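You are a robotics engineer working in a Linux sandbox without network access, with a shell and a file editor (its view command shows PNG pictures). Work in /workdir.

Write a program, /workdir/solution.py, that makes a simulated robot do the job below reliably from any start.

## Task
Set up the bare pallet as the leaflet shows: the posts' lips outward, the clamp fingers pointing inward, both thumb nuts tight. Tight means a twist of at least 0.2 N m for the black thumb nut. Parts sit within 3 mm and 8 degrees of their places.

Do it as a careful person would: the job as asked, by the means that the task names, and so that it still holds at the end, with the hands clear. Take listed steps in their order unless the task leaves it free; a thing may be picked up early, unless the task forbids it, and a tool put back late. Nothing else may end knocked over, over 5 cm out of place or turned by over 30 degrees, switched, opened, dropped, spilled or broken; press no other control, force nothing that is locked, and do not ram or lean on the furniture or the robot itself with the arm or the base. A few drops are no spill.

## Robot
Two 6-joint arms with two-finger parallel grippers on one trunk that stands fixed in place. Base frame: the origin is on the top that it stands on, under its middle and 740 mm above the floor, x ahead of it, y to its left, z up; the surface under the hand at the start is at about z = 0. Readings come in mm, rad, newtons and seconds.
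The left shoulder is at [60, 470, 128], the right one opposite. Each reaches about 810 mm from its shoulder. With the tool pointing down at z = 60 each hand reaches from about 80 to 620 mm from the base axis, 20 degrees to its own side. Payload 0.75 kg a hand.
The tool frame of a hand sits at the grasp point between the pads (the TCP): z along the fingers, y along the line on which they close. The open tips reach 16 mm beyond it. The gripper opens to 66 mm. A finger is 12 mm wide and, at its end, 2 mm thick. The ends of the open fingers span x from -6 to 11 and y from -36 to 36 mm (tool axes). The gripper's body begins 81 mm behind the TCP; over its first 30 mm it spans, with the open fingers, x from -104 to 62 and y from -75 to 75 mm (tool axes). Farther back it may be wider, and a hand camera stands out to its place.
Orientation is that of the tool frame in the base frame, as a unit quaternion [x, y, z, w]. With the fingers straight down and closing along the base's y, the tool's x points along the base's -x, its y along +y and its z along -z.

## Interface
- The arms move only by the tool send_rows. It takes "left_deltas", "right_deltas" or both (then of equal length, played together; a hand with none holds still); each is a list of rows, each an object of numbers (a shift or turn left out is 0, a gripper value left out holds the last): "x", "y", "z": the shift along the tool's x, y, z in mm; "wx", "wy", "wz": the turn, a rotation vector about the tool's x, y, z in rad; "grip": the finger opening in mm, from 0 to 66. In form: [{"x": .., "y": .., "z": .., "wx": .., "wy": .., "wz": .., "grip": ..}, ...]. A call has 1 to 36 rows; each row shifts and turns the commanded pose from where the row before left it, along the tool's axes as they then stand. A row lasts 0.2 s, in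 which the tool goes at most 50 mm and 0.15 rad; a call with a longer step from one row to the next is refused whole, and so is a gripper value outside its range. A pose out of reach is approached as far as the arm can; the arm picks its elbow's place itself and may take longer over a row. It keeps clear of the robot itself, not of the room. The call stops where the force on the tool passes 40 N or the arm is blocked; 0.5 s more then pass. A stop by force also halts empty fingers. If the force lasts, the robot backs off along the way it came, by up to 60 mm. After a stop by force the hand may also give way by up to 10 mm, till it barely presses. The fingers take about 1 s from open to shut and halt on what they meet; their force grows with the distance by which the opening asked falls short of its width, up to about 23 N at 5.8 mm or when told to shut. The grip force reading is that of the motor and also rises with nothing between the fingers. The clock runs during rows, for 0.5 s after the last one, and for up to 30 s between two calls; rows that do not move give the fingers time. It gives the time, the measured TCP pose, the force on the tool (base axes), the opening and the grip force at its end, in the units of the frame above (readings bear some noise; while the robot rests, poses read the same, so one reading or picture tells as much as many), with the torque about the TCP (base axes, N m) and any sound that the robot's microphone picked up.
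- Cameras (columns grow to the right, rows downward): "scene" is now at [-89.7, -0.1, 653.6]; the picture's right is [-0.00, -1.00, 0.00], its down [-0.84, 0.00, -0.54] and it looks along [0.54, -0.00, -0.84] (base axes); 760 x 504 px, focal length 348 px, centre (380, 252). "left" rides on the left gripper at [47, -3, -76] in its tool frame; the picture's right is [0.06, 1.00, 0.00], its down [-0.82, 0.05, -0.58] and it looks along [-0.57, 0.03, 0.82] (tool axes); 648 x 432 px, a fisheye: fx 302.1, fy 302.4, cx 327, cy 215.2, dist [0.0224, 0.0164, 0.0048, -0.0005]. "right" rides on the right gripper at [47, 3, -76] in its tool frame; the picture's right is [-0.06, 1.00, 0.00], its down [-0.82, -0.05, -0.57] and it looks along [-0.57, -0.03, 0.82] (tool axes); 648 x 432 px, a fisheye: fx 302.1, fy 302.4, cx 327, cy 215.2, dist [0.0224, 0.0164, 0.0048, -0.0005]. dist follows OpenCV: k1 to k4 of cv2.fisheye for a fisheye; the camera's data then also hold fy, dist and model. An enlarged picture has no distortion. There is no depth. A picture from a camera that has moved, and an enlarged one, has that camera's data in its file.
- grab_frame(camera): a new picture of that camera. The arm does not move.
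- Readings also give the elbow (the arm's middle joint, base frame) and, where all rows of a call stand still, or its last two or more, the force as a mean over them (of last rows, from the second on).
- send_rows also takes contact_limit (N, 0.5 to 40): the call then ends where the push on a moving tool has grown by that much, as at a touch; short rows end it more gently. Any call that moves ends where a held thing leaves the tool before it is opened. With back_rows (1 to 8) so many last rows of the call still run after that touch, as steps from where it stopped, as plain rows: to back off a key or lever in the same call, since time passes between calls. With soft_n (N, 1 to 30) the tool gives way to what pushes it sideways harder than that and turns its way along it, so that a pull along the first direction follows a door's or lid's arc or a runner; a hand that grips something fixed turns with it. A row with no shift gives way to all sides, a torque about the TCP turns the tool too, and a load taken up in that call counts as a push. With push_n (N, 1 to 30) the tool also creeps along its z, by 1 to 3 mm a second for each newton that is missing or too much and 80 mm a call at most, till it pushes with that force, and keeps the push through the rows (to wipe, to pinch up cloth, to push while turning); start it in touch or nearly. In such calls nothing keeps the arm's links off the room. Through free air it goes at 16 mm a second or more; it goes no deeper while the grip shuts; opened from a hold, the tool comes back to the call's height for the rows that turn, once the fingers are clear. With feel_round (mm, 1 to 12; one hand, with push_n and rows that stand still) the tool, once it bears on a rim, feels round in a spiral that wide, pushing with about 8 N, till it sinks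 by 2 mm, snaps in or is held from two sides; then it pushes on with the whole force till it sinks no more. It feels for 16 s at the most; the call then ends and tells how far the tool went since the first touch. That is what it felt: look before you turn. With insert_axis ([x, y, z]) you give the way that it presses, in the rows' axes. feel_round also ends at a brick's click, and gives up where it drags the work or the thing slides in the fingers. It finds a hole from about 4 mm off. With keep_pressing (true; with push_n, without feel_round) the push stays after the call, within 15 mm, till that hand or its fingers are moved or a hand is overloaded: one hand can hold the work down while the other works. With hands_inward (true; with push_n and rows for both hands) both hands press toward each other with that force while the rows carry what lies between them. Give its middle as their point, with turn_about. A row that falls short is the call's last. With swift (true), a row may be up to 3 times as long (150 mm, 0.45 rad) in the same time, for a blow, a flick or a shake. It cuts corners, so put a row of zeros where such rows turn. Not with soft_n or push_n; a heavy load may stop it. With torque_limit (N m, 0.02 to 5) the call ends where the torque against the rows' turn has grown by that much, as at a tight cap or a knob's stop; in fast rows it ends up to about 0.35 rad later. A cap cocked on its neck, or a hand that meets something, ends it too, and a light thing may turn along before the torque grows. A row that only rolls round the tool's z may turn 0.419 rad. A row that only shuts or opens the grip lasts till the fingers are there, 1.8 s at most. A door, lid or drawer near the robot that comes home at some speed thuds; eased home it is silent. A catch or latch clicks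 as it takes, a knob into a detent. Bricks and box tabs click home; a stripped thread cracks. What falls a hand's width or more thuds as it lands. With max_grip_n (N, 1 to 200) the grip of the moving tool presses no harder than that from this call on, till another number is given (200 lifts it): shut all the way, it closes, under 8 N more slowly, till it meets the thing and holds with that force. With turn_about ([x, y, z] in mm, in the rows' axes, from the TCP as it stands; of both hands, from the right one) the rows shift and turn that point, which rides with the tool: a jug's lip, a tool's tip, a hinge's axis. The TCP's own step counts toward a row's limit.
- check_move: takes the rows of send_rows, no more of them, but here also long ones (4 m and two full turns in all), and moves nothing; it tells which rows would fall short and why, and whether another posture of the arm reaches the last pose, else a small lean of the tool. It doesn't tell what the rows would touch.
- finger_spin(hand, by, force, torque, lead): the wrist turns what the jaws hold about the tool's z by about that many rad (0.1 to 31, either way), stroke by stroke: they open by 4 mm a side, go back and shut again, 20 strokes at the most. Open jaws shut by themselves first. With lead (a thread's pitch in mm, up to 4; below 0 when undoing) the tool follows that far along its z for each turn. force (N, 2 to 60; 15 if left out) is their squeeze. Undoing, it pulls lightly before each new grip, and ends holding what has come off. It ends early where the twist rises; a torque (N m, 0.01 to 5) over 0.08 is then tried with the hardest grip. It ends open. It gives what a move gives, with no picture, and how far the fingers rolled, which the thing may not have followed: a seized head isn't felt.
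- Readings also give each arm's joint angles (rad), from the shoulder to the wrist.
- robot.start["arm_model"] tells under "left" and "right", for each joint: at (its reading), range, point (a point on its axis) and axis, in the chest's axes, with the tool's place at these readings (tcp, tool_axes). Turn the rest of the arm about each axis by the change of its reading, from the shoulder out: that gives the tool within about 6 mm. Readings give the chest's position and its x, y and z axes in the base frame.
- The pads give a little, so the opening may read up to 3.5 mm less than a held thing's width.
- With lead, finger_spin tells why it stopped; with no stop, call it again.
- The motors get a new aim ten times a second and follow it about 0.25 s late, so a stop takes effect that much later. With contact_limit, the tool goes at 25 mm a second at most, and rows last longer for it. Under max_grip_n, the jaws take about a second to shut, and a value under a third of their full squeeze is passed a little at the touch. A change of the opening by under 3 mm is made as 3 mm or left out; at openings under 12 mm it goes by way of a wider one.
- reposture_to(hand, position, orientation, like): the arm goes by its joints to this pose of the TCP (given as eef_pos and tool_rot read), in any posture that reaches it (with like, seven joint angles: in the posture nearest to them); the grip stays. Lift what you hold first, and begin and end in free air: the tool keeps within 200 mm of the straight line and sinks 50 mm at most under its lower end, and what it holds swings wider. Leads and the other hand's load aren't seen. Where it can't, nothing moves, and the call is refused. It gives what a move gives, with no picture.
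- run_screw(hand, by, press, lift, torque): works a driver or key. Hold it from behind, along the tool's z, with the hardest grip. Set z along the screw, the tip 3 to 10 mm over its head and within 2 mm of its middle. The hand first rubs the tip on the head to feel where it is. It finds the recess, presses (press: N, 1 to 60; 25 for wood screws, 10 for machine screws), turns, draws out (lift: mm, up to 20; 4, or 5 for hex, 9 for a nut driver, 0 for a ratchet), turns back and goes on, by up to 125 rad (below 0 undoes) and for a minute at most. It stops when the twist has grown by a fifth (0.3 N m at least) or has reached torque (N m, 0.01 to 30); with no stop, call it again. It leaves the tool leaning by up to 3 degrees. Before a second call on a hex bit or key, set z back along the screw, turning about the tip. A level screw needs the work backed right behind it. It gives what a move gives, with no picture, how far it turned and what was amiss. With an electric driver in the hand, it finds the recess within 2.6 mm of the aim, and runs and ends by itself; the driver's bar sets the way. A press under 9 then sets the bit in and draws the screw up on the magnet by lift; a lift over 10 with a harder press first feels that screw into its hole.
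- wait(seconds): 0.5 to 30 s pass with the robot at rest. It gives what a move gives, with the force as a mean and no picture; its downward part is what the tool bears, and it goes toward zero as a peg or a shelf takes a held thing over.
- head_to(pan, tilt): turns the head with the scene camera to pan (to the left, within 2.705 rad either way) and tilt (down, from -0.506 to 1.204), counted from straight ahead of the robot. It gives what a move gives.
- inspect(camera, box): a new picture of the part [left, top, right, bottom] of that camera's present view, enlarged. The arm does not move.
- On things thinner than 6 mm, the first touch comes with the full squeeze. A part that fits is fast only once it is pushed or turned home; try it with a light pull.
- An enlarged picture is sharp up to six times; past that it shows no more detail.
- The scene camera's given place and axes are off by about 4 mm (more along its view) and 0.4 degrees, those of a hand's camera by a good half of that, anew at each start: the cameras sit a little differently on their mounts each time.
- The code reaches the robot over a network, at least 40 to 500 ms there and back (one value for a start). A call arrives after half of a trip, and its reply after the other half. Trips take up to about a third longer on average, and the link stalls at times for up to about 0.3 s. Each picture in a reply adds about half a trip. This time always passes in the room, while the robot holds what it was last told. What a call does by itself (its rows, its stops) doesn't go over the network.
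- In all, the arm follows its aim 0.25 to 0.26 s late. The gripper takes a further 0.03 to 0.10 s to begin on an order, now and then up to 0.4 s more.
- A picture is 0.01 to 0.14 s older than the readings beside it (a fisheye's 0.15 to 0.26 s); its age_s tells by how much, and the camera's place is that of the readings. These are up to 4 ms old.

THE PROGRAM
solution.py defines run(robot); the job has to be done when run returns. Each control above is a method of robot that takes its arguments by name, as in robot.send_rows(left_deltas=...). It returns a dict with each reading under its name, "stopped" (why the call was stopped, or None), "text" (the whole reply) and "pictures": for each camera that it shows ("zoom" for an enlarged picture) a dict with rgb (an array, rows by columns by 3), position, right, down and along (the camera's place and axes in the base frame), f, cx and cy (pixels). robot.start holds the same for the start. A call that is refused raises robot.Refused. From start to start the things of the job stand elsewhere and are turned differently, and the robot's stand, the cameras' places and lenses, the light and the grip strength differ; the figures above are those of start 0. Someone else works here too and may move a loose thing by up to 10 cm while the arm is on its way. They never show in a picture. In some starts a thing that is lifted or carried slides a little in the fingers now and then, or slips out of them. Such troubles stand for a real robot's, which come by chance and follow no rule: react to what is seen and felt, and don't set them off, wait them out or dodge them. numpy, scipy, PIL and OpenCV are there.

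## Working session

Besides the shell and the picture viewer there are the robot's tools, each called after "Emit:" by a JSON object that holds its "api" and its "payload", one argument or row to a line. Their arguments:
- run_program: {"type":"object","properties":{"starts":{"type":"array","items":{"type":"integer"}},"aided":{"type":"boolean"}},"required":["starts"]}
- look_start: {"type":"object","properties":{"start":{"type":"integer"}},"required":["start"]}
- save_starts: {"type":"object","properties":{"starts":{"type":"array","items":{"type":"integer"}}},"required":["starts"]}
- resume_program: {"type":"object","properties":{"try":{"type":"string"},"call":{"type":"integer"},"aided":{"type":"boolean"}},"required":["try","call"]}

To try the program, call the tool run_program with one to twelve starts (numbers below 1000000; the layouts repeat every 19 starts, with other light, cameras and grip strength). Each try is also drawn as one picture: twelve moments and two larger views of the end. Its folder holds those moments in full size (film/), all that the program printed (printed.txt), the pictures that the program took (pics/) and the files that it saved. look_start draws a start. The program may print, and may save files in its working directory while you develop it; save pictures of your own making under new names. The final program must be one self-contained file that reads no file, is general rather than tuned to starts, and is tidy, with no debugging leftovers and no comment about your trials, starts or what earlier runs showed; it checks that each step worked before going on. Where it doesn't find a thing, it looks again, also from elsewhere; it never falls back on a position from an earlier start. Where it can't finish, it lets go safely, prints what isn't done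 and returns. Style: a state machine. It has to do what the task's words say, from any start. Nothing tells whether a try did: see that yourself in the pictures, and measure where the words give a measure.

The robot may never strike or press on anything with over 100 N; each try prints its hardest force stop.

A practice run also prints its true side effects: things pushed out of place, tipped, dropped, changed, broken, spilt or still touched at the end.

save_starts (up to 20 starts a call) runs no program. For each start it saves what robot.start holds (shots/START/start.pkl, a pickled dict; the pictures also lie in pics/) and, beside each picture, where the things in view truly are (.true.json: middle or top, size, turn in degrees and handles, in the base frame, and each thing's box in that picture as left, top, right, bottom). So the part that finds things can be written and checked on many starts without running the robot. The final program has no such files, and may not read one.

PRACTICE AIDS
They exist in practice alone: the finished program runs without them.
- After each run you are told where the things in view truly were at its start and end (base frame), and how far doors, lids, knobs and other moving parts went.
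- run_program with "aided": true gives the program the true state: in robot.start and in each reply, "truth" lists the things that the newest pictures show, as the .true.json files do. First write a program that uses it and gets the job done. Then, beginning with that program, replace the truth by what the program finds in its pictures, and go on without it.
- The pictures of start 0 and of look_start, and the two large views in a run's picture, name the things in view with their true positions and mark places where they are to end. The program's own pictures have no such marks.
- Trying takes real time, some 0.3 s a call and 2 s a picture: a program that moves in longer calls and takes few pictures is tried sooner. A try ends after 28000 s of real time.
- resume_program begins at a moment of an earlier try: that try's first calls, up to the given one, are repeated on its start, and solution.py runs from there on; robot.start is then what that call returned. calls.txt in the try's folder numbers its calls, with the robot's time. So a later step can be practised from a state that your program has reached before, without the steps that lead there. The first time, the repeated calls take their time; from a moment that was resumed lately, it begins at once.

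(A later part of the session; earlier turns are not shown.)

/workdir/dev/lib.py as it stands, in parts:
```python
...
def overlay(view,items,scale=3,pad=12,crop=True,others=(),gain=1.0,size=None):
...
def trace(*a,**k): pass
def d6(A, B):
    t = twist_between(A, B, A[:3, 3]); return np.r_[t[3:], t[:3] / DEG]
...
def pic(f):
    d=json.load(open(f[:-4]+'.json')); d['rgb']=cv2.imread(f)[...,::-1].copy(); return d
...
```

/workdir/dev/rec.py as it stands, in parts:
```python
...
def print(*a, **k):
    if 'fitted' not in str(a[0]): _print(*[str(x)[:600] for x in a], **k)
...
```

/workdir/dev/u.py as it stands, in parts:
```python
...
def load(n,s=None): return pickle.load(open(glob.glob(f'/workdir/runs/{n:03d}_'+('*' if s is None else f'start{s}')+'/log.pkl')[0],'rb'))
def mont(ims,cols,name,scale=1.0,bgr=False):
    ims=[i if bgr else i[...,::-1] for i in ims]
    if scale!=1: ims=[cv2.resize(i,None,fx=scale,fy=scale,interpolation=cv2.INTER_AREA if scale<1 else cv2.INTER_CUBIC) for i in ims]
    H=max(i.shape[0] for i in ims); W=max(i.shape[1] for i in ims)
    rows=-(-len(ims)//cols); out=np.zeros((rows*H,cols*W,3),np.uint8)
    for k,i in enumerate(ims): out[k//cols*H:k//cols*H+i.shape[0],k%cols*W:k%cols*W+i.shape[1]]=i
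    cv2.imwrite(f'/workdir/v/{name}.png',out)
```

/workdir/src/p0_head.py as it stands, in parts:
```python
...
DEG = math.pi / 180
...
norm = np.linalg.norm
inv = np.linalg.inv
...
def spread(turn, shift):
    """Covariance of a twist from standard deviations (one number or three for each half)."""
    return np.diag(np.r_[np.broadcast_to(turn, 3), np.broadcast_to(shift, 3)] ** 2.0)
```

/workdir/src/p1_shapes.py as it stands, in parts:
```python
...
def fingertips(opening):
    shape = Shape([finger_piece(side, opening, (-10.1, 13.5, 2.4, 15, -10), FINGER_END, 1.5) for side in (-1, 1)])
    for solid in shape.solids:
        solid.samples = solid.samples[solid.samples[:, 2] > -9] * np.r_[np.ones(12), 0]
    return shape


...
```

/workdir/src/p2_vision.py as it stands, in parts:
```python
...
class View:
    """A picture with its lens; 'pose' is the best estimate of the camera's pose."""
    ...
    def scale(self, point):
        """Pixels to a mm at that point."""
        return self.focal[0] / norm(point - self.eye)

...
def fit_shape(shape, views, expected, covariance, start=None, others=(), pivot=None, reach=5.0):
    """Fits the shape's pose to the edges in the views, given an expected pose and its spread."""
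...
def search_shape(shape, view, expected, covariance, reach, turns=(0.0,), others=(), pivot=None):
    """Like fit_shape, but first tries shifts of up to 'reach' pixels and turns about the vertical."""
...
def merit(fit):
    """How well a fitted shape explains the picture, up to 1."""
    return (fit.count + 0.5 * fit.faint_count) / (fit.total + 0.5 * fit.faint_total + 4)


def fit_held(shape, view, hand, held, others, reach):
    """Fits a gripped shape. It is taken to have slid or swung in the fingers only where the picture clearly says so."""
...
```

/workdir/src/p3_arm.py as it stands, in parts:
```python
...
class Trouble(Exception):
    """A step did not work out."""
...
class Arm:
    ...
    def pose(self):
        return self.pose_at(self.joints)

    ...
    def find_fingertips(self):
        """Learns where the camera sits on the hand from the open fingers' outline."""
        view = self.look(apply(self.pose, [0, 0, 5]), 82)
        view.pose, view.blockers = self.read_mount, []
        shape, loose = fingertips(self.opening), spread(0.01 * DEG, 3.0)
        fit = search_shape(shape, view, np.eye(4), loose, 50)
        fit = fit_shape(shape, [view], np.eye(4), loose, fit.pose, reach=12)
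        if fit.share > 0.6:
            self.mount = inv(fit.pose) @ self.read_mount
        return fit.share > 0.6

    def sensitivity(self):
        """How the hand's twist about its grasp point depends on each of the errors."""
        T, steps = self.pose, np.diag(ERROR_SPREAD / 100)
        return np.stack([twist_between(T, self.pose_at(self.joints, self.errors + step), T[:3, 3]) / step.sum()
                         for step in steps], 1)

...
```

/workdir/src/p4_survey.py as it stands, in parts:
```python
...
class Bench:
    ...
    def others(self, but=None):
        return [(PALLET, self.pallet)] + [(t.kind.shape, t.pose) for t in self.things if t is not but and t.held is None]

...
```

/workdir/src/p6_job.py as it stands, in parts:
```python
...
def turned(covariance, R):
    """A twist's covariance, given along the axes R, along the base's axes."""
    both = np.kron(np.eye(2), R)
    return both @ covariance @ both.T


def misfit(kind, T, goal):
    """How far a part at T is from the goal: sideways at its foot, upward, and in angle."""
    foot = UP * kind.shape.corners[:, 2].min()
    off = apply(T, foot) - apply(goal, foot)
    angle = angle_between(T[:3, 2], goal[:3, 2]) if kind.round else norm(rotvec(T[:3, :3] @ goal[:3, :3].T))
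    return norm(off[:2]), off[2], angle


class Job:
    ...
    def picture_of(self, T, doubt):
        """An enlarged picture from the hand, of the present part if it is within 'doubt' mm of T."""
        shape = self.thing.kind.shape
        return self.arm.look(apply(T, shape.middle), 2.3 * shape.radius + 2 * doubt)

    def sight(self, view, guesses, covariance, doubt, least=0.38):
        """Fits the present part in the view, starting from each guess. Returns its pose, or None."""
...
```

```bash
cd /workdir; sed -n 1,290p src/p6_job.py
```

```text
# ------------------------------------------------------------------ the job

MOST_SETBACKS = 16                # for one step of the leaflet
THREAD_LENGTH = 7.5               # by which a nut runs down
NUT_GRIP_HEIGHT, NUT_OPENING = 12.0, 44.0
STROKE = 2.7                      # the last joint rolls between minus and plus this
TIGHT, TIGHT_ENOUGH = 0.40, 0.28  # N m beyond the wrist's own friction


class State(Enum):
    PREPARE = auto()
    SURVEY = auto()
    SEARCH = auto()
    PLAN = auto()
    APPROACH = auto()
    GRIP = auto()
    CARRY = auto()
    SET_DOWN = auto()
    ALIGN = auto()
    INSERT = auto()
    RELEASE = auto()
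    REACH_NUT = auto()
    RUN_DOWN = auto()
    TIGHTEN = auto()
    VERIFY = auto()
    RECOVER = auto()
    GIVE_UP = auto()
    DONE = auto()


def turned(covariance, R):
    """A twist's covariance, given along the axes R, along the base's axes."""
    both = np.kron(np.eye(2), R)
    return both @ covariance @ both.T


def misfit(kind, T, goal):
    """How far a part at T is from the goal: sideways at its foot, upward, and in angle."""
    foot = UP * kind.shape.corners[:, 2].min()
    off = apply(T, foot) - apply(goal, foot)
    angle = angle_between(T[:3, 2], goal[:3, 2]) if kind.round else norm(rotvec(T[:3, :3] @ goal[:3, :3].T))
    return norm(off[:2]), off[2], angle


class Job:
    """The state machine. Each state is a method that does one step, checks it and names the next state."""

    def __init__(self, robot):
        self.rig = Rig(robot)
        self.bench = Bench([arm.shoulder for arm in self.rig.arms])
        self.calibrated = []
        self.setbacks = collections.Counter()
        self.shunned = collections.defaultdict(list)      # hand poses that have been tried, by kind
        self.arm = self.rig.arms[0]                       # the arm at work,
        self.thing = None                                 # the part that it works on,
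        self.planner = self.grasp = self.place = None     # and the plan for that part

    def run(self, state=State.PREPARE):
        while state is not State.DONE:
            trace('==', state.name, self.arm.name, self.thing and self.thing.kind.name, job=(self, state))  #DBG
            try:
                state = getattr(self, state.name.lower())()
            except Trouble as trouble:
                print(f'{state.name.lower()}: {trouble}')
                trace('TROUBLE', trouble)  #DBG
                self.setbacks[self.step] += 1
                state = (State.DONE if state is State.GIVE_UP else
                         State.GIVE_UP if self.setbacks[self.step] > MOST_SETBACKS else State.RECOVER)
        left = [kind.name for kind in PARTS if self.unfinished(kind)]
        print('Not done: ' + ', '.join(left) if left else 'The pallet is set up.')

    def unfinished(self, kind):
        done = [t for t in self.bench.things if t.kind is kind and t.seat is not None and (t.tight or kind is not NUT)]
        return len(done) < len(kind.seats)

    @property
    def step(self):
        """The kind of part that the leaflet calls for next."""
        return next(filter(self.unfinished, PARTS), None)

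    @property
    def held(self):
        return None if self.thing is None else self.thing.held

    # ---- helpers

    def travel(self, arm, T, opening=None, dither=0.0):
        loaded = self.held is not None and arm is self.arm
        load = apply(self.held, self.thing.kind.shape.corners) if loaded else None
        arm.follow(route(arm, T, Relief(self.bench), load), dither, None if loaded else opening)
        if norm(arm.pose[:3, 3] - T[:3, 3]) > 30:
            raise Trouble(f'the {arm.name} hand did not get where it was sent')

    def park(self, but=None):
        for arm in self.rig.arms:
            if arm is not but and norm(arm.pose[:3, 3] - parking(arm)[:3, 3]) > 30:
                self.travel(arm, parking(arm), WIDE_OPEN)

    def picture_of(self, T, doubt):
        """An enlarged picture from the hand, of the present part if it is within 'doubt' mm of T."""
        shape = self.thing.kind.shape
        return self.arm.look(apply(T, shape.middle), 2.3 * shape.radius + 2 * doubt)

    def sight(self, view, guesses, covariance, doubt, least=0.38):
        """Fits the present part in the view, starting from each guess. Returns its pose, or None."""
        shape, others = self.thing.kind.shape, self.bench.others(self.thing)
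        reach = doubt * view.scale(apply(guesses[0], shape.middle))
        upright_round = self.thing.kind.round and abs(guesses[0][2, 2]) > 0.9
        turns = (0.0,) if upright_round else np.linspace(-1, 1, 3) * covariance[2, 2] ** 0.5
        fits = [search_shape(shape, view, T, covariance, reach, turns, others) for T in guesses]
        fits = [fit_shape(shape, [view], T, covariance, fit.pose, others, reach=8) for T, fit in zip(guesses, fits)]
        fit = max(fits, key=merit)
        trace('sight', ' '.join('%.2f' % merit(f) for f in fits), d6(guesses[0], fit.pose), view=view, shape=self.thing.kind.name, T=fit.pose, others=others, guess=guesses[0])  #DBG
        return fit.pose if merit(fit) > least else None

    def has_lost_grip(self):
        return self.arm.opening < self.thing.kind.width - 6

    def sight_held(self, doubt):
        """Checks that the part is still in the fingers, and measures how it sits there."""
        arm, thing = self.arm, self.thing
        if self.has_lost_grip():
            raise Trouble(f'the {thing.kind.name} is not in the fingers')
        for doubt, swings in ((doubt, [0]), (14, [0, -10, 10, -20, 20, -32, 32])):
            view = self.picture_of(arm.pose @ thing.held, doubt)
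            play = turned(spread(np.array([0.7, 4, 0.7]) * DEG, [2 + doubt / 4, 0.7, 2 + doubt / 4]), arm.pose[:3, :3])
            guesses = [arm.pose @ displaced(thing.held, np.r_[0, swing * DEG, 0, 0, 0, 0], [PAD_MIDDLE, 0, TIP - 6])
                       for swing in swings]
            T = self.sight(view, guesses, play, doubt, 0.5 if len(swings) == 1 else 0.38)
            if T is not None:
                thing.held = inv(arm.pose) @ T
                return
        raise Trouble(f'the {thing.kind.name} does not show in the fingers')

    def sight_pallet(self):
        """Measures where the hand is over the pallet."""
        view = self.arm.look()
        part = self.thing.pose if self.held is None else self.arm.pose @ self.held
        others = self.bench.others(self.thing)[1:] + [(self.thing.kind.shape, part)]
        before = self.arm.pose  #DBG
        seen = self.arm.calibrate(view, self.bench.pallet, others)
        trace('pallet', seen, d6(before, self.arm.pose), view=view, shape='pallet', T=self.bench.pallet, others=others)  #DBG
        if not seen:
            raise Trouble('the pallet does not show where it should be')

    def let_go(self, dither=0.0):
        arm = self.arm
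        arm.relax()
        arm.set_grip(self.planner.opening)
        self.thing.held = None
        arm.glide(lifted(arm.pose, RISE), 10, dither)

    # ---- getting to know the bench

    def prepare(self):
        """Clears the head's view, finds the pallet, and calibrates each arm over it."""
        if self.bench.pallet is None:
            self.find_pallet()
        else:
            self.survey()
        for arm in self.rig.arms:
            if arm not in self.calibrated:
                self.arm = arm
                self.park()
                self.calibrate(arm)
                self.calibrated.append(arm)
        return State.SURVEY

    def find_pallet(self):
        for arm in self.rig.arms:
            arm.glide(parking(arm), 35, grip=WIDE_OPEN)
        for pan, tilt in ((0.0, 1.08), (0.0, 0.95), (0.3, 1.05), (-0.3, 1.05)):
            self.rig.call('head_to', pan=pan, tilt=tilt)
            self.rig.call('wait', seconds=0.5)
            if self.bench.survey(self.rig.panorama()):
                return
        raise Trouble('the pallet does not show')

    def calibrate(self, arm):
        middle = apply(self.bench.pallet, PALLET.middle)[:2]
        outward = math.atan2(*(middle - arm.shoulder[:2])[::-1])
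        tips, views = arm.find_fingertips(), 0
        for turn, lean in ((0, 0), (80, 0), (-80, 0), (0, 25), (45, 10), (-45, 10)):
            if views < 4:
                heading = outward + turn * DEG
                place = np.r_[middle, 170] - rot_z(heading)[:, 0] * (80 + 2 * lean)
                self.travel(arm, arm.raised(pointing_down(place, heading, lean * DEG), 0))
                tips = tips or arm.find_fingertips()
                view = arm.look()
                before = arm.pose  #DBG
                views += arm.calibrate(view, self.bench.pallet, self.bench.others()[1:])
                trace('cal', tips, views, d6(before, arm.pose), view=view, shape='pallet', T=self.bench.pallet, others=self.bench.others()[1:])  #DBG
        if not tips or views < 3:
            raise Trouble(f'the {arm.name} arm could not be calibrated')

    def survey(self):
        self.park()
        view = self.rig.panorama()
        seen = self.bench.survey(view)
        trace('survey', seen, self.bench.pallet[:2, 3], '%.2f' % (math.atan2(self.bench.pallet[1, 0], self.bench.pallet[0, 0]) / DEG), 'missing', [k.name for k in (BLOCK, *PARTS) if self.bench.missing(k)], things=[(t.kind.name, t.pose) for t in self.bench.things])  #DBG
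        if not seen:
            raise Trouble('the pallet does not show')
        return State.PLAN

    def search(self):
        """Looks for a part that the survey missed: more closely from the head, then from both hands."""
        kind = self.step
        self.park()
        self.bench.survey(self.rig.panorama(fine=True))
        for arm in self.rig.arms:
            for distance, heading in ((400, -85), (440, -60), (440, -35), (420, -5), (230, -50), (540, -45)):
                if self.bench.missing(kind):
                    self.arm, heading = arm, heading * DEG * arm.side
                    self.park(but=arm)
                    place = np.r_[arm.shoulder[:2], 200] + rot_z(heading)[:, 0] * distance
                    self.travel(arm, arm.raised(pointing_down(place, heading, -10 * DEG), 0))
                    view = arm.look()
                    self.bench.search(Spots(view))
                    trace('handsearch', self.bench.missing(kind), view=view, shape='pallet', T=self.bench.pallet, others=self.bench.others()[1:])  #DBG
        if self.bench.missing(kind):
            self.bench.refuted.clear()
            self.setbacks[kind] += 4
            raise Trouble(f'a {kind.name} is nowhere to be seen')
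        return State.PLAN

    def plan(self):
        """Chooses the next part, the arm and the grasp."""
        kind = self.step
        if kind is None:
            return State.VERIFY
        if self.held is not None:
            self.planner = Planner(self.rig.arms, self.bench, self.thing, self.planner.gap)
            return State.CARRY
        things = [thing for thing in self.bench.things if thing.kind is kind]
        for self.thing in things:
            if kind is NUT and self.thing.seat is not None and not self.thing.tight:
                return State.REACH_NUT
        loose = [thing for thing in things if thing.seat is None]
        if not loose:
            return State.SEARCH
        for gap in (11, 5):
            planners = [Planner(self.rig.arms, self.bench, thing, gap) for thing in loose]
            options = [(*planner.pick(self.shunned[kind]), planner) for planner in planners]
            cost, self.arm, self.grasp, self.planner = min(options, key=lambda option: option[0])
            if np.isfinite(cost):
                self.thing = self.planner.thing
                trace('plan', kind.name, self.thing.pose[:3, 3], 'up %.2f' % self.thing.pose[2, 2], self.arm.name, 'cost %.1f' % cost, 'tilt %.0f' % (math.acos(min(1, -(self.thing.pose @ self.grasp)[2, 2])) / DEG), gap)  #DBG
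                return State.APPROACH
        self.bench.things = [thing for thing in self.bench.things if thing not in loose]
        raise Trouble(f'no hand can get at the {kind.name}')

    # ---- taking a part

    def approach(self):
        """Looks at the part from above it, then lowers the open fingers round it."""
        arm, thing, kind = self.arm, self.thing, self.thing.kind
        self.park(but=arm)
        hand = thing.pose @ self.grasp
        self.travel(arm, arm.raised(hand, max(RISE, 102 - hand[2, 3])), self.planner.opening, dither=2)
        alike = [thing.pose @ pose(rot_z(turn)) for turn in (SQUARE if kind.headings is SQUARE else [0.0])]
        T = self.sight(self.picture_of(thing.pose, 14), alike, spread([1 * DEG, 1 * DEG, 5 * DEG], [8, 8, 1.5]), 14)
        if T is None:
            self.bench.things.remove(thing)
            self.bench.refuted.append((kind, thing.middle))
            raise Trouble(f'the {kind.name} is not where it was seen')
        change, thing.pose = twist_between(thing.pose, T, thing.middle), T
        if norm(change[:3]) > 15 * DEG or norm(change[3:]) > 9:
            self.setbacks[kind] += 1
            return State.PLAN
        self.shunned[kind].append((arm, hand))
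        above = arm.straight_line(arm.joints, lifted(T @ self.grasp, RISE - 8), 16)
        arm.follow(above + arm.straight_line(above[-1], T @ self.grasp, 10), dither=2)
        for _ in range(4):
            T = self.sight(self.picture_of(thing.pose, 6), [thing.pose], spread([1 * DEG, 1 * DEG, 2 * DEG], [3, 3, 1.5]), 6)
            if T is None:
                raise Trouble(f'the {kind.name} is not between the fingers')
            thing.pose, off = T, (inv(arm.pose) @ T @ self.grasp)[:3, 3]
            trace('off', off)  #DBG
            if (abs(off) < [2.0, 2.0, 2.5]).all():
                return State.GRIP
            arm.glide(T @ self.grasp, dither=2)
        if norm(off) > 5:
            raise Trouble('the hand does not come to rest at the part')
        return State.GRIP

    def grip(self):
        arm, thing = self.arm, self.thing
        off = (inv(arm.pose) @ thing.pose @ self.grasp)[:3, 3]
        arm.set_grip(0)
        trace('grip', arm.opening, arm.reading('finger_force'))  #DBG
```

```bash
cd /workdir; sed -n 290,520p src/p6_job.py; cat dev/rec.py dev/lib.py
```

```text
        trace('grip', arm.opening, arm.reading('finger_force'))  #DBG
        if not -5 < arm.opening - thing.kind.width < 3:
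            raise Trouble(f'the fingers did not close on the {thing.kind.name}')
        thing.held = pose(None, off * [1, 0, 1]) @ inv(self.grasp)
        arm.glide(lifted(arm.pose, RISE), 7)
        self.sight_held(6)
        return State.CARRY

    def carry(self):
        arm, kind = self.arm, self.thing.kind
        self.place = self.planner.put(arm, self.held) or Place(self.thing.pose)
        height = kind.entry + LOOK_HEIGHT if self.place.seat is not None else 30.0
        trace('place', self.place.pose[:3, 3], self.place.seat is not None, 'tilt %.0f' % (math.acos(min(1, -(self.place.pose @ inv(self.held))[2, 2])) / DEG), arm.joints_for(self.place.pose @ inv(self.held)))  #DBG
        self.travel(arm, lifted(self.place.pose, height) @ inv(self.held), dither=2)
        self.sight_held(6)
        return State.SET_DOWN if self.place.seat is None else State.ALIGN

    def set_down(self):
        """Stands the part on the bench, for a new grip."""
        arm, thing, goal = self.arm, self.thing, self.place.pose
        arm.lower(lifted(goal, 7) @ inv(self.held), 20)
        arm.press_down(10, 3)
        self.sight_held(3)
        T = arm.pose @ self.held
        trace('down', d6(goal, T), arm.reading('contact_force'))  #DBG
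        if T[2, 3] > goal[2, 3] + 6:
            raise Trouble(f'the {thing.kind.name} does not reach the bench')
        thing.pose = pose(goal[:3, :3], np.r_[T[:2, 3], goal[2, 3]])
        self.let_go()
        self.shunned[thing.kind].clear()
        self.setbacks[thing.kind] += 1
        return State.SURVEY

    # ---- fitting it

    def align(self):
        """Brings the part to rest just over its hole or stud."""
        arm, kind = self.arm, self.thing.kind
        goal, lag = lifted(self.place.pose, kind.entry + 5), 0.0
        self.sight_pallet()
        for attempt in range(5):
            wanted = arm.lower(goal @ inv(self.held), LOOK_HEIGHT - 5, lag)
            self.sight_held(3)
            self.sight_pallet()
            lag += wanted - arm.joints
            aside, _, angle = misfit(kind, arm.pose @ self.held, goal)
            trace('align', d6(goal, arm.pose @ self.held), '%.1f %.1f' % (aside, angle / DEG), lag * 1000)  #DBG
            if aside < 0.9 + 0.3 * attempt and angle < (1.5 + 0.4 * attempt) * DEG:
                return State.INSERT
        raise Trouble(f'the {kind.name} does not line up with its seat')

    def insert(self):
        """Presses the part home. Where it meets a rim, the hand feels round for the way in."""
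        arm, kind = self.arm, self.thing.kind
        home = THREAD_LENGTH if kind is NUT else 0.0
        for force, search in ((6, {}), (8, {'feel_round': 3}), (11, {'feel_round': 4})):
            reply = arm.press_down(round(kind.entry / 3) + 8, force, **search)
            self.sight_held(4)
            _, height, _ = misfit(kind, arm.pose @ self.held, self.place.pose)
            trace('insert', force, d6(self.place.pose, arm.pose @ self.held), arm.reading('contact_force'), reply['stopped'] and reply['stopped'][28:70], text=reply['text'])  #DBG
            if height < home + 2.2:
                return State.RELEASE
        raise Trouble(f'the {kind.name} does not go home')

    def release(self):
        """Lets go, and checks from above that the part sits in its seat."""
        thing = self.thing
        thing.pose = lifted(self.place.pose, THREAD_LENGTH if thing.kind is NUT else 0.0)
        thing.seat = self.place.seat
        self.let_go(dither=1)
        self.check_seat()
        print(f'{thing.kind.name} fitted')
        self.shunned[thing.kind].clear()
        return State.REACH_NUT if thing.kind is NUT else State.SURVEY

    def check_seat(self):
        """Looks at the present part from the hand. If it does not sit in its seat, it counts as loose again."""
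        thing = self.thing
        self.sight_pallet()
        T = self.sight(self.picture_of(thing.pose, 4), [thing.pose], spread([1 * DEG, 1 * DEG, 2 * DEG], [0.5, 0.5, 4]), 4)
        aside, height, angle = (np.inf,) * 3 if T is None else misfit(thing.kind, T, thing.pose)
        trace('seated', '%.1f %.1f %.1f' % (aside, height, angle / DEG))  #DBG
        if aside > 2.5 or height > 2.2 or angle > 6 * DEG:
            thing.pose, thing.seat, thing.tight = thing.pose if T is None else T, None, False
            raise Trouble(f'the {thing.kind.name} does not sit in its seat')

    # ---- the thumb nuts

    def nut_hand(self, arm):
        """The hand's pose round the nut, with the wrist's last axis as upright as the reach allows, and its cost."""
        centre = apply(self.bench.pallet @ self.thing.seat, UP * NUT_GRIP_HEIGHT)
        heading = math.atan2(*(centre - arm.shoulder)[1::-1])
        leans = np.arange(0, 25, 0.5)
        hands = np.array([pointing_down(centre, heading, lean * DEG) @ pose(None, (0, 0, 5 - TIP)) for lean in leans])
        costs = leans + strain(arm.joints_for(hands)) + 0.3 * (arm is not self.arm)
        return hands[costs.argmin()], costs.min()

    def reach_nut(self):
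        """Puts the open fingers round the nut."""
        self.arm = arm = min(self.rig.arms, key=lambda arm: self.nut_hand(arm)[1])
        hand, cost = self.nut_hand(arm)
        if not np.isfinite(cost):
            raise Trouble('no hand reaches the thumb nut')
        trace('nut', arm.name, hand[:3, 3], 'lean %.1f' % (math.acos(min(1, -hand[2, 2])) / DEG))  #DBG
        self.park(but=arm)
        self.travel(arm, arm.raised(hand, 30), NUT_OPENING, dither=2)
        self.sight_pallet()
        self.grasp = inv(self.bench.pallet) @ hand
        self.centre_on_nut()
        return State.RUN_DOWN

    def off_nut(self):
        return self.arm.pose[:3, 3] - (self.bench.pallet @ self.grasp)[:3, 3]

    def centre_on_nut(self):
        for attempt in range(5):
            self.arm.glide(self.bench.pallet @ self.grasp, 8, dither=2)
            self.sight_pallet()
            off = self.off_nut()
            trace('centre', off)  #DBG
            if norm(off[:2]) < 1.2 + 0.3 * attempt and abs(off[2]) < 2.0:
                return
        raise Trouble('the hand does not come to rest at the thumb nut')

    def roll_to(self, angle, step, **options):
        """Rolls the wrist to that angle from its middle, clockwise as seen from the arm."""
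        return self.arm.roll(angle + self.arm.side * self.arm.joints[5], step, **options)

    def run_down(self):
        """Spins the nut down its stud, stroke by stroke, till it meets the clamp finger."""
        arm = self.arm
        for _ in range(14):
            self.roll_to(-STROKE, 0.4)
            arm.set_grip(0)
            if abs(arm.opening - NUT.width) > 5:
                raise Trouble('the fingers did not close on the thumb nut')
            stopped = self.roll_to(STROKE, 0.3, torque_limit=0.15)['stopped']
            trace('stroke', self.off_nut(), '%.2f' % arm.joints[5], arm.reading('wrist_torque'), arm.reading('contact_force'), arm.opening, stopped and stopped[:60])  #DBG
            arm.set_grip(NUT_OPENING)
            if stopped or norm(self.off_nut()) > 2.5:
                self.roll_to(0, 0.4)
                self.centre_on_nut()
            if stopped and self.nut_height() < 1.5:
                return State.TIGHTEN
        raise Trouble('the thumb nut does not run down')

    def nut_height(self):
        thing, seat = self.thing, self.bench.pallet @ self.thing.seat
        T = self.sight(self.picture_of(thing.pose, 6), [thing.pose], spread(1 * DEG, [0.5, 0.5, 5]), 6)
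        if T is None:
            raise Trouble('the thumb nut does not show on its stud')
        thing.pose = lifted(seat, T[2, 3] - seat[2, 3])
        trace('nut height', '%.1f' % (T[2, 3] - seat[2, 3]))  #DBG
        return T[2, 3] - seat[2, 3]

    def twist(self):
        """Rolls on by a small step; returns the torque against it."""
        if self.arm.roll(0.04, 0.025)['stopped']:
            raise Trouble('the wrist was stopped')
        return -np.dot(self.arm.reading('wrist_torque'), self.arm.pose[:3, 2])

    def tighten(self):
        """Turns the nut on in small steps till it resists with the torque wanted."""
        arm = self.arm
        self.roll_to(-0.6, 0.3)
        free = [self.twist() for _ in range(6)]
        friction = np.mean(free[1:])
        arm.set_grip(0)
        torques = [0.0]
        while len(torques) < 40 and torques[-1] < TIGHT and not max(torques) > max(TIGHT_ENOUGH, torques[-1] + 0.12):
            torques.append(self.twist() - friction)
        trace('tighten', '%.2f' % friction, np.array(torques), arm.opening, arm.reading('finger_force'))  #DBG
        arm.relax()
        arm.set_grip(NUT_OPENING)
        arm.glide(arm.raised(arm.pose, 25), 8)
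        self.thing.tight = np.sort(torques)[-2:].mean() > TIGHT_ENOUGH
        if not self.thing.tight:
            raise Trouble('the thumb nut is not tight yet')
        self.thing.pose = self.bench.pallet @ self.thing.seat
        print(f'thumb nut tightened to {max(torques):.2f} N m')
        return State.SURVEY

    # ---- the end, and troubles

    def verify(self):
        """Checks all seats once more from the head, and from a hand where that leaves a doubt."""
        view = self.rig.panorama()
        self.bench.survey(view)
        for self.thing in [thing for thing in self.bench.things if thing.seat is not None]:
            trace('verify', self.thing.kind.name, '%.2f' % self.bench.presence(view, self.thing))  #DBG
            if self.bench.presence(view, self.thing) < 0.4:
                self.arm = arm = min(self.rig.arms, key=lambda arm: norm(arm.shoulder - self.thing.middle))
                self.park(but=arm)
                outward = self.thing.middle - apply(self.bench.pallet, PALLET.middle)
                hand = pointing_down(self.thing.middle, math.atan2(-outward[1], -outward[0]))
                self.travel(arm, arm.raised(hand, 75), WIDE_OPEN)
                self.check_seat()
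        self.park()
        return State.DONE

    def recover(self):
        """Gets the hand clear, with the part if that is still in it."""
        arm, thing = self.arm, self.thing
        arm.relax()
        if self.held is not None and self.has_lost_grip():
            thing.held = None
            self.bench.things.remove(thing)
        if self.held is None and thing is not None and arm.opening < thing.kind.width + 8:
            arm.set_grip(thing.kind.width + 12)
        lowest = arm.pose[2, 3] - TIP if self.held is None else apply(arm.pose @ self.held, thing.kind.shape.corners)[:, 2].min()
        rise = PALLET_TOP + STUD_TOP + 10 - lowest
        if rise > 0:
            arm.glide(lifted(arm.pose, min(rise, RISE + 15)), 8)
        return State.SURVEY if len(self.calibrated) == 2 else State.PREPARE

    def give_up(self):
        """Puts down what the hand holds, and parks the arms."""
        if self.held is not None and not self.has_lost_grip():
            self.place = self.planner.put(self.arm, self.held, seat=False) or Place(self.thing.pose)
            self.travel(self.arm, lifted(self.place.pose, 30) @ inv(self.held))
            self.arm.press_down(20, 3)
            self.let_go()
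        self.park()
        return State.DONE


def run(robot):
    Job(robot).run()

# ---- recorder (development only)
import pickle, time, traceback, os, glob, resource
np.set_printoptions(precision=1, suppress=True, linewidth=200)
LOG, REPLIES, SNAPS, STATE = [], [], {}, dict(n=0, t=0.0, truth=None, t0=time.time())
ALL_KINDS = {k.name: k for k in (BLOCK, *PARTS)}
def d6(A, B):
    t = twist_between(A, B, A[:3, 3]); return np.r_[t[3:], t[:3] / DEG]
def seat_no(kind, seat): return None if seat is None else [s is seat for s in kind.seats].index(True)
def snapshot(job, state):
    b, arms = job.bench, job.rig.arms
    return pickle.dumps(dict(state=state.name, arms=[{k: getattr(a, k) for k in ('errors', 'doubt', 'joints', 'aim', 'mount', 'read_mount', 'settled')} for a in arms],
        readings={k: v for k, v in job.rig.readings.items() if k not in ('pictures', 'truth')},
        bench={k: getattr(b, k) for k in ('pallet', 'head_camera', 'leaflet', 'wall')}, refuted=[(k.name, p) for k, p in b.refuted],
        things=[(t.kind.name, t.pose, seat_no(t.kind, t.seat), t.held, t.tight) for t in b.things], calibrated=[arms.index(a) for a in job.calibrated],
        setbacks={k and k.name: v for k, v in job.setbacks.items()}, shunned={k.name: [(arms.index(a), h) for a, h in v] for k, v in job.shunned.items()},
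        arm=arms.index(job.arm), thing=b.things.index(job.thing) if job.thing in b.things else None, grasp=job.grasp, gap=job.planner and job.planner.gap,
        place=job.place and (job.place.pose, [(k.name, seat_no(k, job.place.seat)) for k in PARTS if any(s is job.place.seat for s in k.seats)])))
def restore(job, blob):
    s = pickle.loads(blob); b, arms = job.bench, job.rig.arms
    for a, d in zip(arms, s['arms']): vars(a).update(d)
    vars(b).update(s['bench']); b.refuted = [(ALL_KINDS[k], p) for k, p in s['refuted']]
    b.things = [Thing(ALL_KINDS[k], T, None if i is None else ALL_KINDS[k].seats[i], h, t) for k, T, i, h, t in s['things']]
    job.calibrated = [arms[i] for i in s['calibrated']]; job.arm = arms[s['arm']]; job.grasp = s['grasp']
    for k, v in s['shunned'].items(): job.shunned[ALL_KINDS[k]] = [(arms[i], h) for i, h in v]
    if s['thing'] is not None:
        job.thing = b.things[s['thing']]
        if s['gap']: job.planner = Planner(arms, b, job.thing, s['gap'])
    if s['place']: job.place = Place(s['place'][0], *[ALL_KINDS[k].seats[i] for k, i in s['place'][1]])
    return State[s['state']]
def trace(*words, view=None, others=(), job=None, **extra):
    with np.printoptions(precision=2 if words[0] in ('tighten', 'stroke', 'place') else 1):
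        line = '%d %.0f %s' % (STATE['n'], STATE['t'], ' '.join(str(w) for w in words).replace('np.float64', ''))
    with open('trace.txt', 'a') as f: f.write(line + '\n')
    if job is not None:
        SNAPS.setdefault(STATE['n'], snapshot(*job)); WATCH(*job)
    if view is not None:
        extra['view'] = dict(rgb=cv2.imencode('.jpg', np.asarray(view.rgb, np.uint8), [1, 92])[1], pose=view.pose, read=view.read, focal=view.focal, centre=view.centre, bend=view.bend)
        names = {id(k.shape): k.name for k in (BLOCK, *PARTS)}
        extra['others'] = [(names.get(id(s), 'pallet'), T) for s, T in others]
        extra['blockers'] = [(s.solids[3].corners[4:, 1].max() * -2, T) for s, T in view.blockers]
    with open('log.pkl', 'ab') as f: pickle.dump(dict(line=line, tag=words[0], n=STATE['n'], truth=STATE['truth'], **extra), f)
class Recorder:
    def __init__(self, robot): self.robot, self.start, self.Refused = robot, robot.start, robot.Refused
    def __getattr__(self, name):
        def call(**k):
            STATE['n'] += 1
            try: r = getattr(self.robot, name)(**k)
            except self.Refused as e: REPLIES.append((name, k, str(e))); raise
            STATE['t'] = r.get('time_s', STATE['t']); STATE['truth'] = r.get('truth') or STATE['truth']
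            REPLIES.append((name, k, {a: ({c: {x: y for x, y in p.items() if x != 'rgb'} for c, p in b.items()} if a == 'pictures' else b) for a, b in r.items() if a != 'truth'}))
            snd = [l for l in r['text'].split('\n') if 'sound' in l or 'heard' in l or 'microph' in l]
            if snd: trace('SOUND', snd)
            return r
        return call
HOOK = lambda job: None
WATCH = lambda job, state: None
RESUME = None
class Enough(Exception): pass
_print = print
def print(*a, **k):
    if 'fitted' not in str(a[0]): _print(*[str(x)[:600] for x in a], **k)
def run(robot):
    try:
        rec, state = Recorder(robot), State.PREPARE
        if RESUME:
            blob = pickle.load(open(f'/workdir/runs/{RESUME[0]}/snaps.pkl', 'rb'))[RESUME[1]]
            rec.start = {**pickle.loads(blob)['readings'], **robot.start}; STATE['n'] = RESUME[1]
        job = Job(rec)
        if RESUME: state = restore(job, blob)
        job.run(HOOK(job) or state)
    except Enough: pass
    except Exception: print(traceback.format_exc()[-600:])
    finally:
        print('real %.0f cpu %.0f mem %.0f' % (time.time() - STATE['t0'], time.process_time(), resource.getrusage(0).ru_maxrss / 1024))
        pickle.dump(SNAPS, open('snaps.pkl', 'wb'))
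        pickle.dump(({a: b for a, b in robot.start.items() if a != 'pictures'}, REPLIES), open('replies.pkl', 'wb'))
import glob as _g
for _f in sorted(_g.glob('/workdir/src/p[0-9]*.py')): exec(compile(open(_f).read(),_f,'exec'),globals())
import sys; sys.path.insert(0,"/workdir/dev"); from u import *
np.set_printoptions(precision=2, suppress=True, linewidth=170)
def overlay(view,items,scale=3,pad=12,crop=True,others=(),gain=1.0,size=None):
    E=[(visible_edges(s,T,view,others),T) for s,T in items]; P=[view.project(apply(T,e.points)) if len(e) else np.zeros((0,2)) for e,T in E]
    A=np.vstack(P)
    lo,hi=np.zeros(2,int),view.size
    if crop and len(A): lo=np.maximum(A.min(0)-pad,0).astype(int); hi=np.minimum(A.max(0)+pad,view.size).astype(int)
    if size: scale=size/max(hi-lo)
    im=cv2.resize(np.clip(view.rgb[lo[1]:hi[1],lo[0]:hi[0]]*gain,0,255).astype('u1'),None,fx=scale,fy=scale,interpolation=cv2.INTER_CUBIC)
    for (e,T),p in zip(E,P):
        for q,f in zip((p-lo+.5)*scale-.5,e.faint): cv2.circle(im,(int(q[0]*16),int(q[1]*16)),14,(0,255,255) if f else (255,0,255),-1,cv2.LINE_AA,4)
    return im

def mkview(d):
    p=dict(rgb=d['rgb'],right=d['read'][:3,0],down=d['read'][:3,1],along=d['read'][:3,2],position=d['read'][:3,3],f=d['focal'][0],fy=d['focal'][1],cx=d['centre'][0]+.5,cy=d['centre'][1]+.5)
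    if d['bend'] is not None: p['dist']=d['bend']
    v=View(p); v.pose=d['pose']; return v
import json,os,time
def pics(n,s):
    out=[]
    for f in sorted(glob.glob(f'/workdir/runs/{n:03d}_start{s}/pics/*.png')):
        d=json.load(open(f[:-4]+'.json')); d['rgb']=cv2.imread(f)[...,::-1].copy(); d['file']=f; out.append(d)
    return out
NAME={'tall corner post':'tall post','short corner post':'short post','black thumb nut':'thumb nut'}
def panos(n,s):
    P=[p for p in pics(n,s) if 'zoom' in p['file'] and p['rgb'].shape[1]==760]; return stitched(P[:6]),stitched(P[6:18])
def truth_of(s):
    import re
    T=json.load(open(glob.glob(f'/workdir/shots/{s%19}/pics/*scene.true.json')[0]))['things']; return T
def truth_pose(t):
    k=NAME.get(t['name'],t['name']); sh=SHAPES[k]; R=rot_z((t['yaw']+(180 if 'post' in k else 270 if 'finger' in k else 0))*DEG)
    return pose(R,np.array(t['centre'])-R@sh.middle)
KINDS={k.name:k for k in PARTS}; SHAPES={k.name:k.shape for k in PARTS}
def trace(*a,**k): pass
def d6(A, B):
    t = twist_between(A, B, A[:3, 3]); return np.r_[t[3:], t[:3] / DEG]
SHAPES.update(pallet=PALLET, block=BLOCK.shape)
def rundir(n,s=None): return glob.glob(f'/workdir/runs/{n:03d}_start{s if s is not None else "*"}')[0]
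def log(n,s=None):
    f=open(rundir(n,s)+'/log.pkl','rb'); L=[]
    while True:
        try: x=pickle.load(f)
        except EOFError: return L
        L+= x if isinstance(x,list) else [x]
def entry_view(e):
    d=dict(e['view']); d['rgb']=cv2.imdecode(d['rgb'],1); v=mkview(d)
    v.blockers=[(fingers(abs(o)),T) for o,T in e['blockers']]
    return v,[(SHAPES[n],T) for n,T in e['others']]
def show(L,ns,name='a',size=400,cols=4,tags=('sight',),crop=False):
    ims=[]
    for e in L:
        if e['n'] in ns and 'view' in e and e['tag'] in tags:
            v,o=entry_view(e); im=overlay(v,[(SHAPES[e['shape']],e['T'])],others=o,crop=crop,size=size)
            cv2.putText(im,str(e['n']),(4,16),0,.6,(255,255,0),2); ims.append(im)
    mont(ims,cols,name)
def pic(f):
    d=json.load(open(f[:-4]+'.json')); d['rgb']=cv2.imread(f)[...,::-1].copy(); return d
def true_of(e,off):
    m=apply(e['T'],SHAPES[e['shape']].middle)-off
    c=[t for t in e['truth'] or [] if NAME.get(t['name'],t['name'])==e['shape']]
    if not c: return None
    t=min(c,key=lambda t:norm(t['centre']-m)); return t if norm(t['centre']-m)<25 else None
def frame_off(L):
    e=[e for e in L if e['tag']=='cal'][0]; p=[t for x in L for t in x['truth'] or [] if 'pallet' in t['name']][0]
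    return (apply(e['T'],PALLET.middle)-p['centre'])*[1,1,0]
```

```bash
cd /workdir; ls runs; ls runs/022_start23/pics | head -30; head -20 runs/022_start23/calls.txt | cut -c1-200; df -h /workdir | tail -1; ls dev; cat dev/u.py
```

```text
002_start1
003_start3
004_start0
005_start0
006_start0
006_start10
006_start13
006_start6
007_start1
008_start1
009_start0
009_start10
009_start6
010_start13
011_start0
011_start13
011_start6
012_start13
013_start6
014_start6
015_start6
016_start6
017_start6
018_start6
019_start19
019_start20
019_start21
019_start22
019_start23
019_start24
019_start25
019_start26
019_start27
019_start28
020_start22
021_start22
021_start23
022_start19
022_start20
022_start21
022_start23
022_start25
022_start28
000_left.json
000_left.png
000_right.json
000_right.png
000_scene.json
000_scene.png
001_left.json
001_left.png
002_right.json
002_right.png
008_zoom.json
008_zoom.png
009_zoom.json
009_zoom.png
010_zoom.json
010_zoom.png
011_zoom.json
011_zoom.png
013_zoom.json
013_zoom.png
014_zoom.json
014_zoom.png
015_zoom.json
015_zoom.png
019_left.json
019_left.png
022_left.json
022_left.png
025_left.json
025_left.png
1 0.2 s grab_frame
2 0.9 s grab_frame
3 4.2 s send_rows
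4 8.4 s send_rows
5 9.8 s head_to
6 11.2 s wait
7 11.6 s inspect
8 12.2 s inspect
9 12.9 s inspect
10 13.5 s inspect
11 14.1 s inspect
12 14.7 s inspect
13 29.6 s inspect
14 35.0 s send_rows
15 35.4 s grab_frame
16 40.9 s send_rows
17 41.2 s grab_frame
18 48.6 s send_rows
19 49.0 s grab_frame
20 54.2 s send_rows
/dev/vda        252G  3.8G   78G   5% /
C0.pkl
a1.pkl
a1.py
a2.py
a3.py
a4.py
a5.py
a6.py
a7.pkl
a7.py
a8.py
a9.py
b1.py
b2.py
b3.py
c1.py
c2.py
c3.py
c4.py
c5.py
c6.py
c7.py
e1.py
e10.py
e11.py
e12.py
e2.py
e3.py
e4.py
e5.py
e6.py
e7.py
e8.py
e9.py
h1.py
lib.py
mk.sh
mon.sh
rec.py
u.py
x1.py
x_base.py
xv.py
y_base.py
import pickle,glob,cv2,numpy as np
def load(n,s=None): return pickle.load(open(glob.glob(f'/workdir/runs/{n:03d}_'+('*' if s is None else f'start{s}')+'/log.pkl')[0],'rb'))
def mont(ims,cols,name,scale=1.0,bgr=False):
    ims=[i if bgr else i[...,::-1] for i in ims]
    if scale!=1: ims=[cv2.resize(i,None,fx=scale,fy=scale,interpolation=cv2.INTER_AREA if scale<1 else cv2.INTER_CUBIC) for i in ims]
    H=max(i.shape[0] for i in ims); W=max(i.shape[1] for i in ims)
    rows=-(-len(ims)//cols); out=np.zeros((rows*H,cols*W,3),np.uint8)
    for k,i in enumerate(ims): out[k//cols*H:k//cols*H+i.shape[0],k%cols*W:k%cols*W+i.shape[1]]=i
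    cv2.imwrite(f'/workdir/v/{name}.png',out)
```

```bash
cd /workdir; python3 - <<'E'
import re
p='src/p3_arm.py'; s=open(p).read()
old=s[s.index("        shape, loose = fingertips(self.opening), spread(0.01 * DEG, 3.0)"):s.index("    def sensitivity")]
new='''        fit = fit_fingertips(view, self.opening)
        if fit.share > 0.8:
            self.mount = inv(fit.pose) @ self.read_mount
        return fit.share > 0.8

'''
s=s.replace(old,new); open(p,'w').write(s)
p='src/p2_vision.py'; s=open(p).read()
s=s.rstrip('\n')+'''


def fit_fingertips(view, opening):
    """Fits the open fingers in a hand camera's view, whose place is least sure along its line of sight."""
    shape, loose, fits = fingertips(opening), spread(0.01 * DEG, 6.0), []
    for depth in (0, -6, 6, -12, 12, -18, 18):
        T = pose(None, depth * view.pose[:3, 2])
        start = search_shape(shape, view, T, loose, 50).pose
        fits.append(fit_shape(shape, [view], T, loose, start, reach=12))
    return max(fits, key=merit)

'''
open(p,'w').write(s)
p='src/p6_job.py'; s=open(p).read()
old=s[s.index("        for doubt, swings in ((doubt, [0])"):s.index("        raise Trouble(f'the {thing.kind.name} does not show in the fingers')")]
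new='''        for doubt in (doubt, 16):
            view = self.picture_of(arm.pose @ thing.held, doubt)
            fit = fit_held(thing.kind.shape, view, arm.pose, thing.held, self.bench.others(thing), 9 * view.scale(arm.pose[:3, 3]))
            trace('sight', '%.2f' % merit(fit), d6(thing.held, inv(arm.pose) @ fit.pose), view=view, shape=thing.kind.name, T=fit.pose, others=self.bench.others(thing), guess=arm.pose @ thing.held)  #DBG
            if merit(fit) > 0.38:
                thing.held = inv(arm.pose) @ fit.pose
                return
'''
s=s.replace(old,new)
s=s.replace(s[s.index("def turned(covariance"):s.index("def misfit(")],'')
open(p,'w').write(s)
E
cat > dev/f1.py <<'E'
exec(open('/workdir/dev/lib.py').read())
import sys
ims=[]
for d in sorted(glob.glob('/workdir/runs/02[0-9]_*')):
    if not os.path.exists(d+'/replies.pkl'): continue
    st,R=pickle.load(open(d+'/replies.pkl','rb'))
    for side,first in (('left',0),('right',1)):
        ks=[i for i,r in enumerate(R) if r[0]=='inspect' and r[1]['camera']==side]
        if not ks: continue
        k=ks[0]
        lens=View(pic(glob.glob(d+f'/pics/00{first+1}_{side}.png')[0]))
        T=pose(Rotation.from_quat(st[side+'_tool_rot']).as_matrix(),st[side+'_eef_pos'])
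        f=glob.glob(d+f'/pics/{k+1:03d}_zoom.png')
        if not f: print(d,'no pic',k); continue
        v=View(pic(f[0])); v.pose=inv(T)@lens.read
        op=[r[2][side+'_opening'] for r in R[:k+1] if isinstance(r[2],dict) and side+'_opening' in r[2]][-1]
        t=time.time(); fit=fit_fingertips(v,op)
        print(d[-11:],side,'%.1f share %.2f n %d'%(op,fit.share,fit.total),fit.pose[:3,3]@v.pose[:3,:3],'%.1fs'%(time.time()-t))
        ims.append(overlay(v,[(fingertips(op),fit.pose)],crop=False,size=300))
mont(ims,6,'a')
E
python3 dev/f1.py
```

```text
020_start22 left 66.0 share 0.00 n 7 [0. 0. 0.] 0.1s
/workdir/runs/020_start22 no pic 22
022_start19 left 66.0 share 0.38 n 8 [ -1.51   0.56 -17.39] 0.1s
/workdir/runs/022_start19 no pic 22
022_start20 left 66.1 share 0.00 n 7 [0. 0. 0.] 0.1s
/workdir/runs/022_start20 no pic 22
022_start21 left 66.0 share 0.00 n 7 [0. 0. 0.] 0.1s
/workdir/runs/022_start21 no pic 22
022_start23 left 65.9 share 0.07 n 14 [ 4.17  1.38 19.13] 0.1s
/workdir/runs/022_start23 no pic 22
022_start25 left 66.0 share 0.00 n 7 [0. 0. 0.] 0.1s
/workdir/runs/022_start25 no pic 22
022_start28 left 66.0 share 0.29 n 7 [  1.01  -0.41 -18.46] 0.1s
/workdir/runs/022_start28 no pic 22
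```

```bash
cd /workdir; python3 - <<'E'
s=open('dev/f1.py').read()
s=s.replace("""f=glob.glob(d+f'/pics/{k+1:03d}_zoom.png')""","""z=R[k][2]['pictures']['zoom']; f=[j[:-5]+'.png' for j in sorted(glob.glob(d+'/pics/*zoom.json'))[:40] if abs(json.load(open(j))['cx']-z['cx'])<.01 and norm(np.subtract(json.load(open(j))['position'],z['position']))<.3]""")
open('dev/f1.py','w').write(s)
E
python3 dev/f1.py
```

```text
020_start22 left 66.0 share 1.00 n 70 [ 1.29  2.68 -2.67] 0.2s
020_start22 right 66.0 share 0.90 n 72 [-0.91  0.22 -1.05] 0.2s
022_start19 left 66.0 share 0.85 n 74 [-0.19  0.55  1.17] 0.2s
022_start19 right 66.0 share 0.97 n 71 [-0.58  1.5  -1.66] 0.2s
022_start20 left 66.1 share 0.82 n 73 [-1.83 -0.97  0.07] 0.2s
022_start20 right 66.1 share 1.00 n 70 [ 1.02  1.29 -2.9 ] 0.2s
022_start21 left 66.0 share 0.85 n 73 [-2.09 -1.02 -0.75] 0.2s
022_start21 right 66.0 share 0.92 n 73 [-2.06  0.05  0.72] 0.2s
022_start23 left 65.9 share 0.93 n 74 [-0.89  0.25  0.58] 0.2s
022_start23 right 65.9 share 0.95 n 83 [ 2.81 -2.73 12.69] 0.2s
022_start25 left 66.0 share 0.97 n 71 [-0.36  2.13 -1.81] 0.2s
022_start25 right 66.0 share 0.96 n 75 [ 2.22 -2.71  2.85] 0.2s
022_start28 left 66.0 share 0.84 n 74 [1.25 2.77 0.86] 0.2s
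022_start28 right 66.0 share 1.00 n 74 [-2.51 -0.01  1.95] 0.2s
```

```bash
cd /workdir; cat > dev/f2.py <<'E'
exec(open('/workdir/dev/lib.py').read())
for d in sorted(glob.glob('/workdir/runs/022_*')):
    st,R=pickle.load(open(d+'/replies.pkl','rb'))
    for side,first in (('left',1),('right',2)):
        a=View(pic(d+f'/pics/000_{side}.png')); b=View(pic(d+f'/pics/00{first}_{side}.png'))
        T=pose(Rotation.from_quat(st[side+'_tool_rot']).as_matrix(),st[side+'_eef_pos'])
        print(d[-7:],side,(inv(T)@a.read)[:3,3],(inv(T)@b.read)[:3,3], d6(a.read,b.read))
print(R[0][2].keys())
E
python3 dev/f2.py
```

```text
start19 left [ 47.55  -2.73 -75.76] [ 47.55  -2.73 -75.76] [0. 0. 0. 0. 0. 0.]
start19 right [ 46.43   2.49 -74.27] [ 46.43   2.49 -74.37] [-0.    0.    0.1   0.02  0.02  0.01]
start20 left [ 47.1   -3.27 -75.78] [ 47.    -3.37 -75.79] [ 0.1  -0.1   0.    0.    0.   -0.02]
start20 right [ 46.12   3.38 -74.49] [ 46.23   3.28 -74.48] [-0.1  -0.1   0.   -0.01  0.   -0.02]
start21 left [ 46.54  -2.61 -75.98] [ 46.54  -2.71 -75.98] [ 0.   -0.1  -0.    0.    0.   -0.02]
start21 right [ 48.02   3.19 -73.85] [ 48.12   3.09 -73.85] [-0.1  -0.1   0.    0.01  0.01 -0.02]
start23 left [ 47.    -3.43 -76.06] [ 47.    -3.43 -76.06] [ 0.  0.  0. -0.  0.  0.]
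start23 right [ 45.98   3.09 -74.48] [ 44.3    5.89 -65.42] [ 1.6   2.7  -9.1  -0.65  0.44  0.01]
start25 left [ 46.51  -3.13 -75.98] [ 46.51  -3.13 -75.98] [ 0.  0.  0. -0.  0.  0.]
start25 right [ 47.22   3.85 -73.89] [ 47.23   3.64 -74.29] [ 0.   -0.2   0.4  -0.03 -0.03 -0.01]
start28 left [ 46.89  -2.42 -75.67] [ 46.89  -2.52 -75.67] [-0.   -0.1  -0.    0.    0.   -0.02]
start28 right [ 47.43   2.48 -74.56] [ 47.53   2.38 -74.56] [-0.1  -0.1   0.   -0.   -0.   -0.03]
dict_keys(['stopped', 'text', 'taken', 'pictures'])
```

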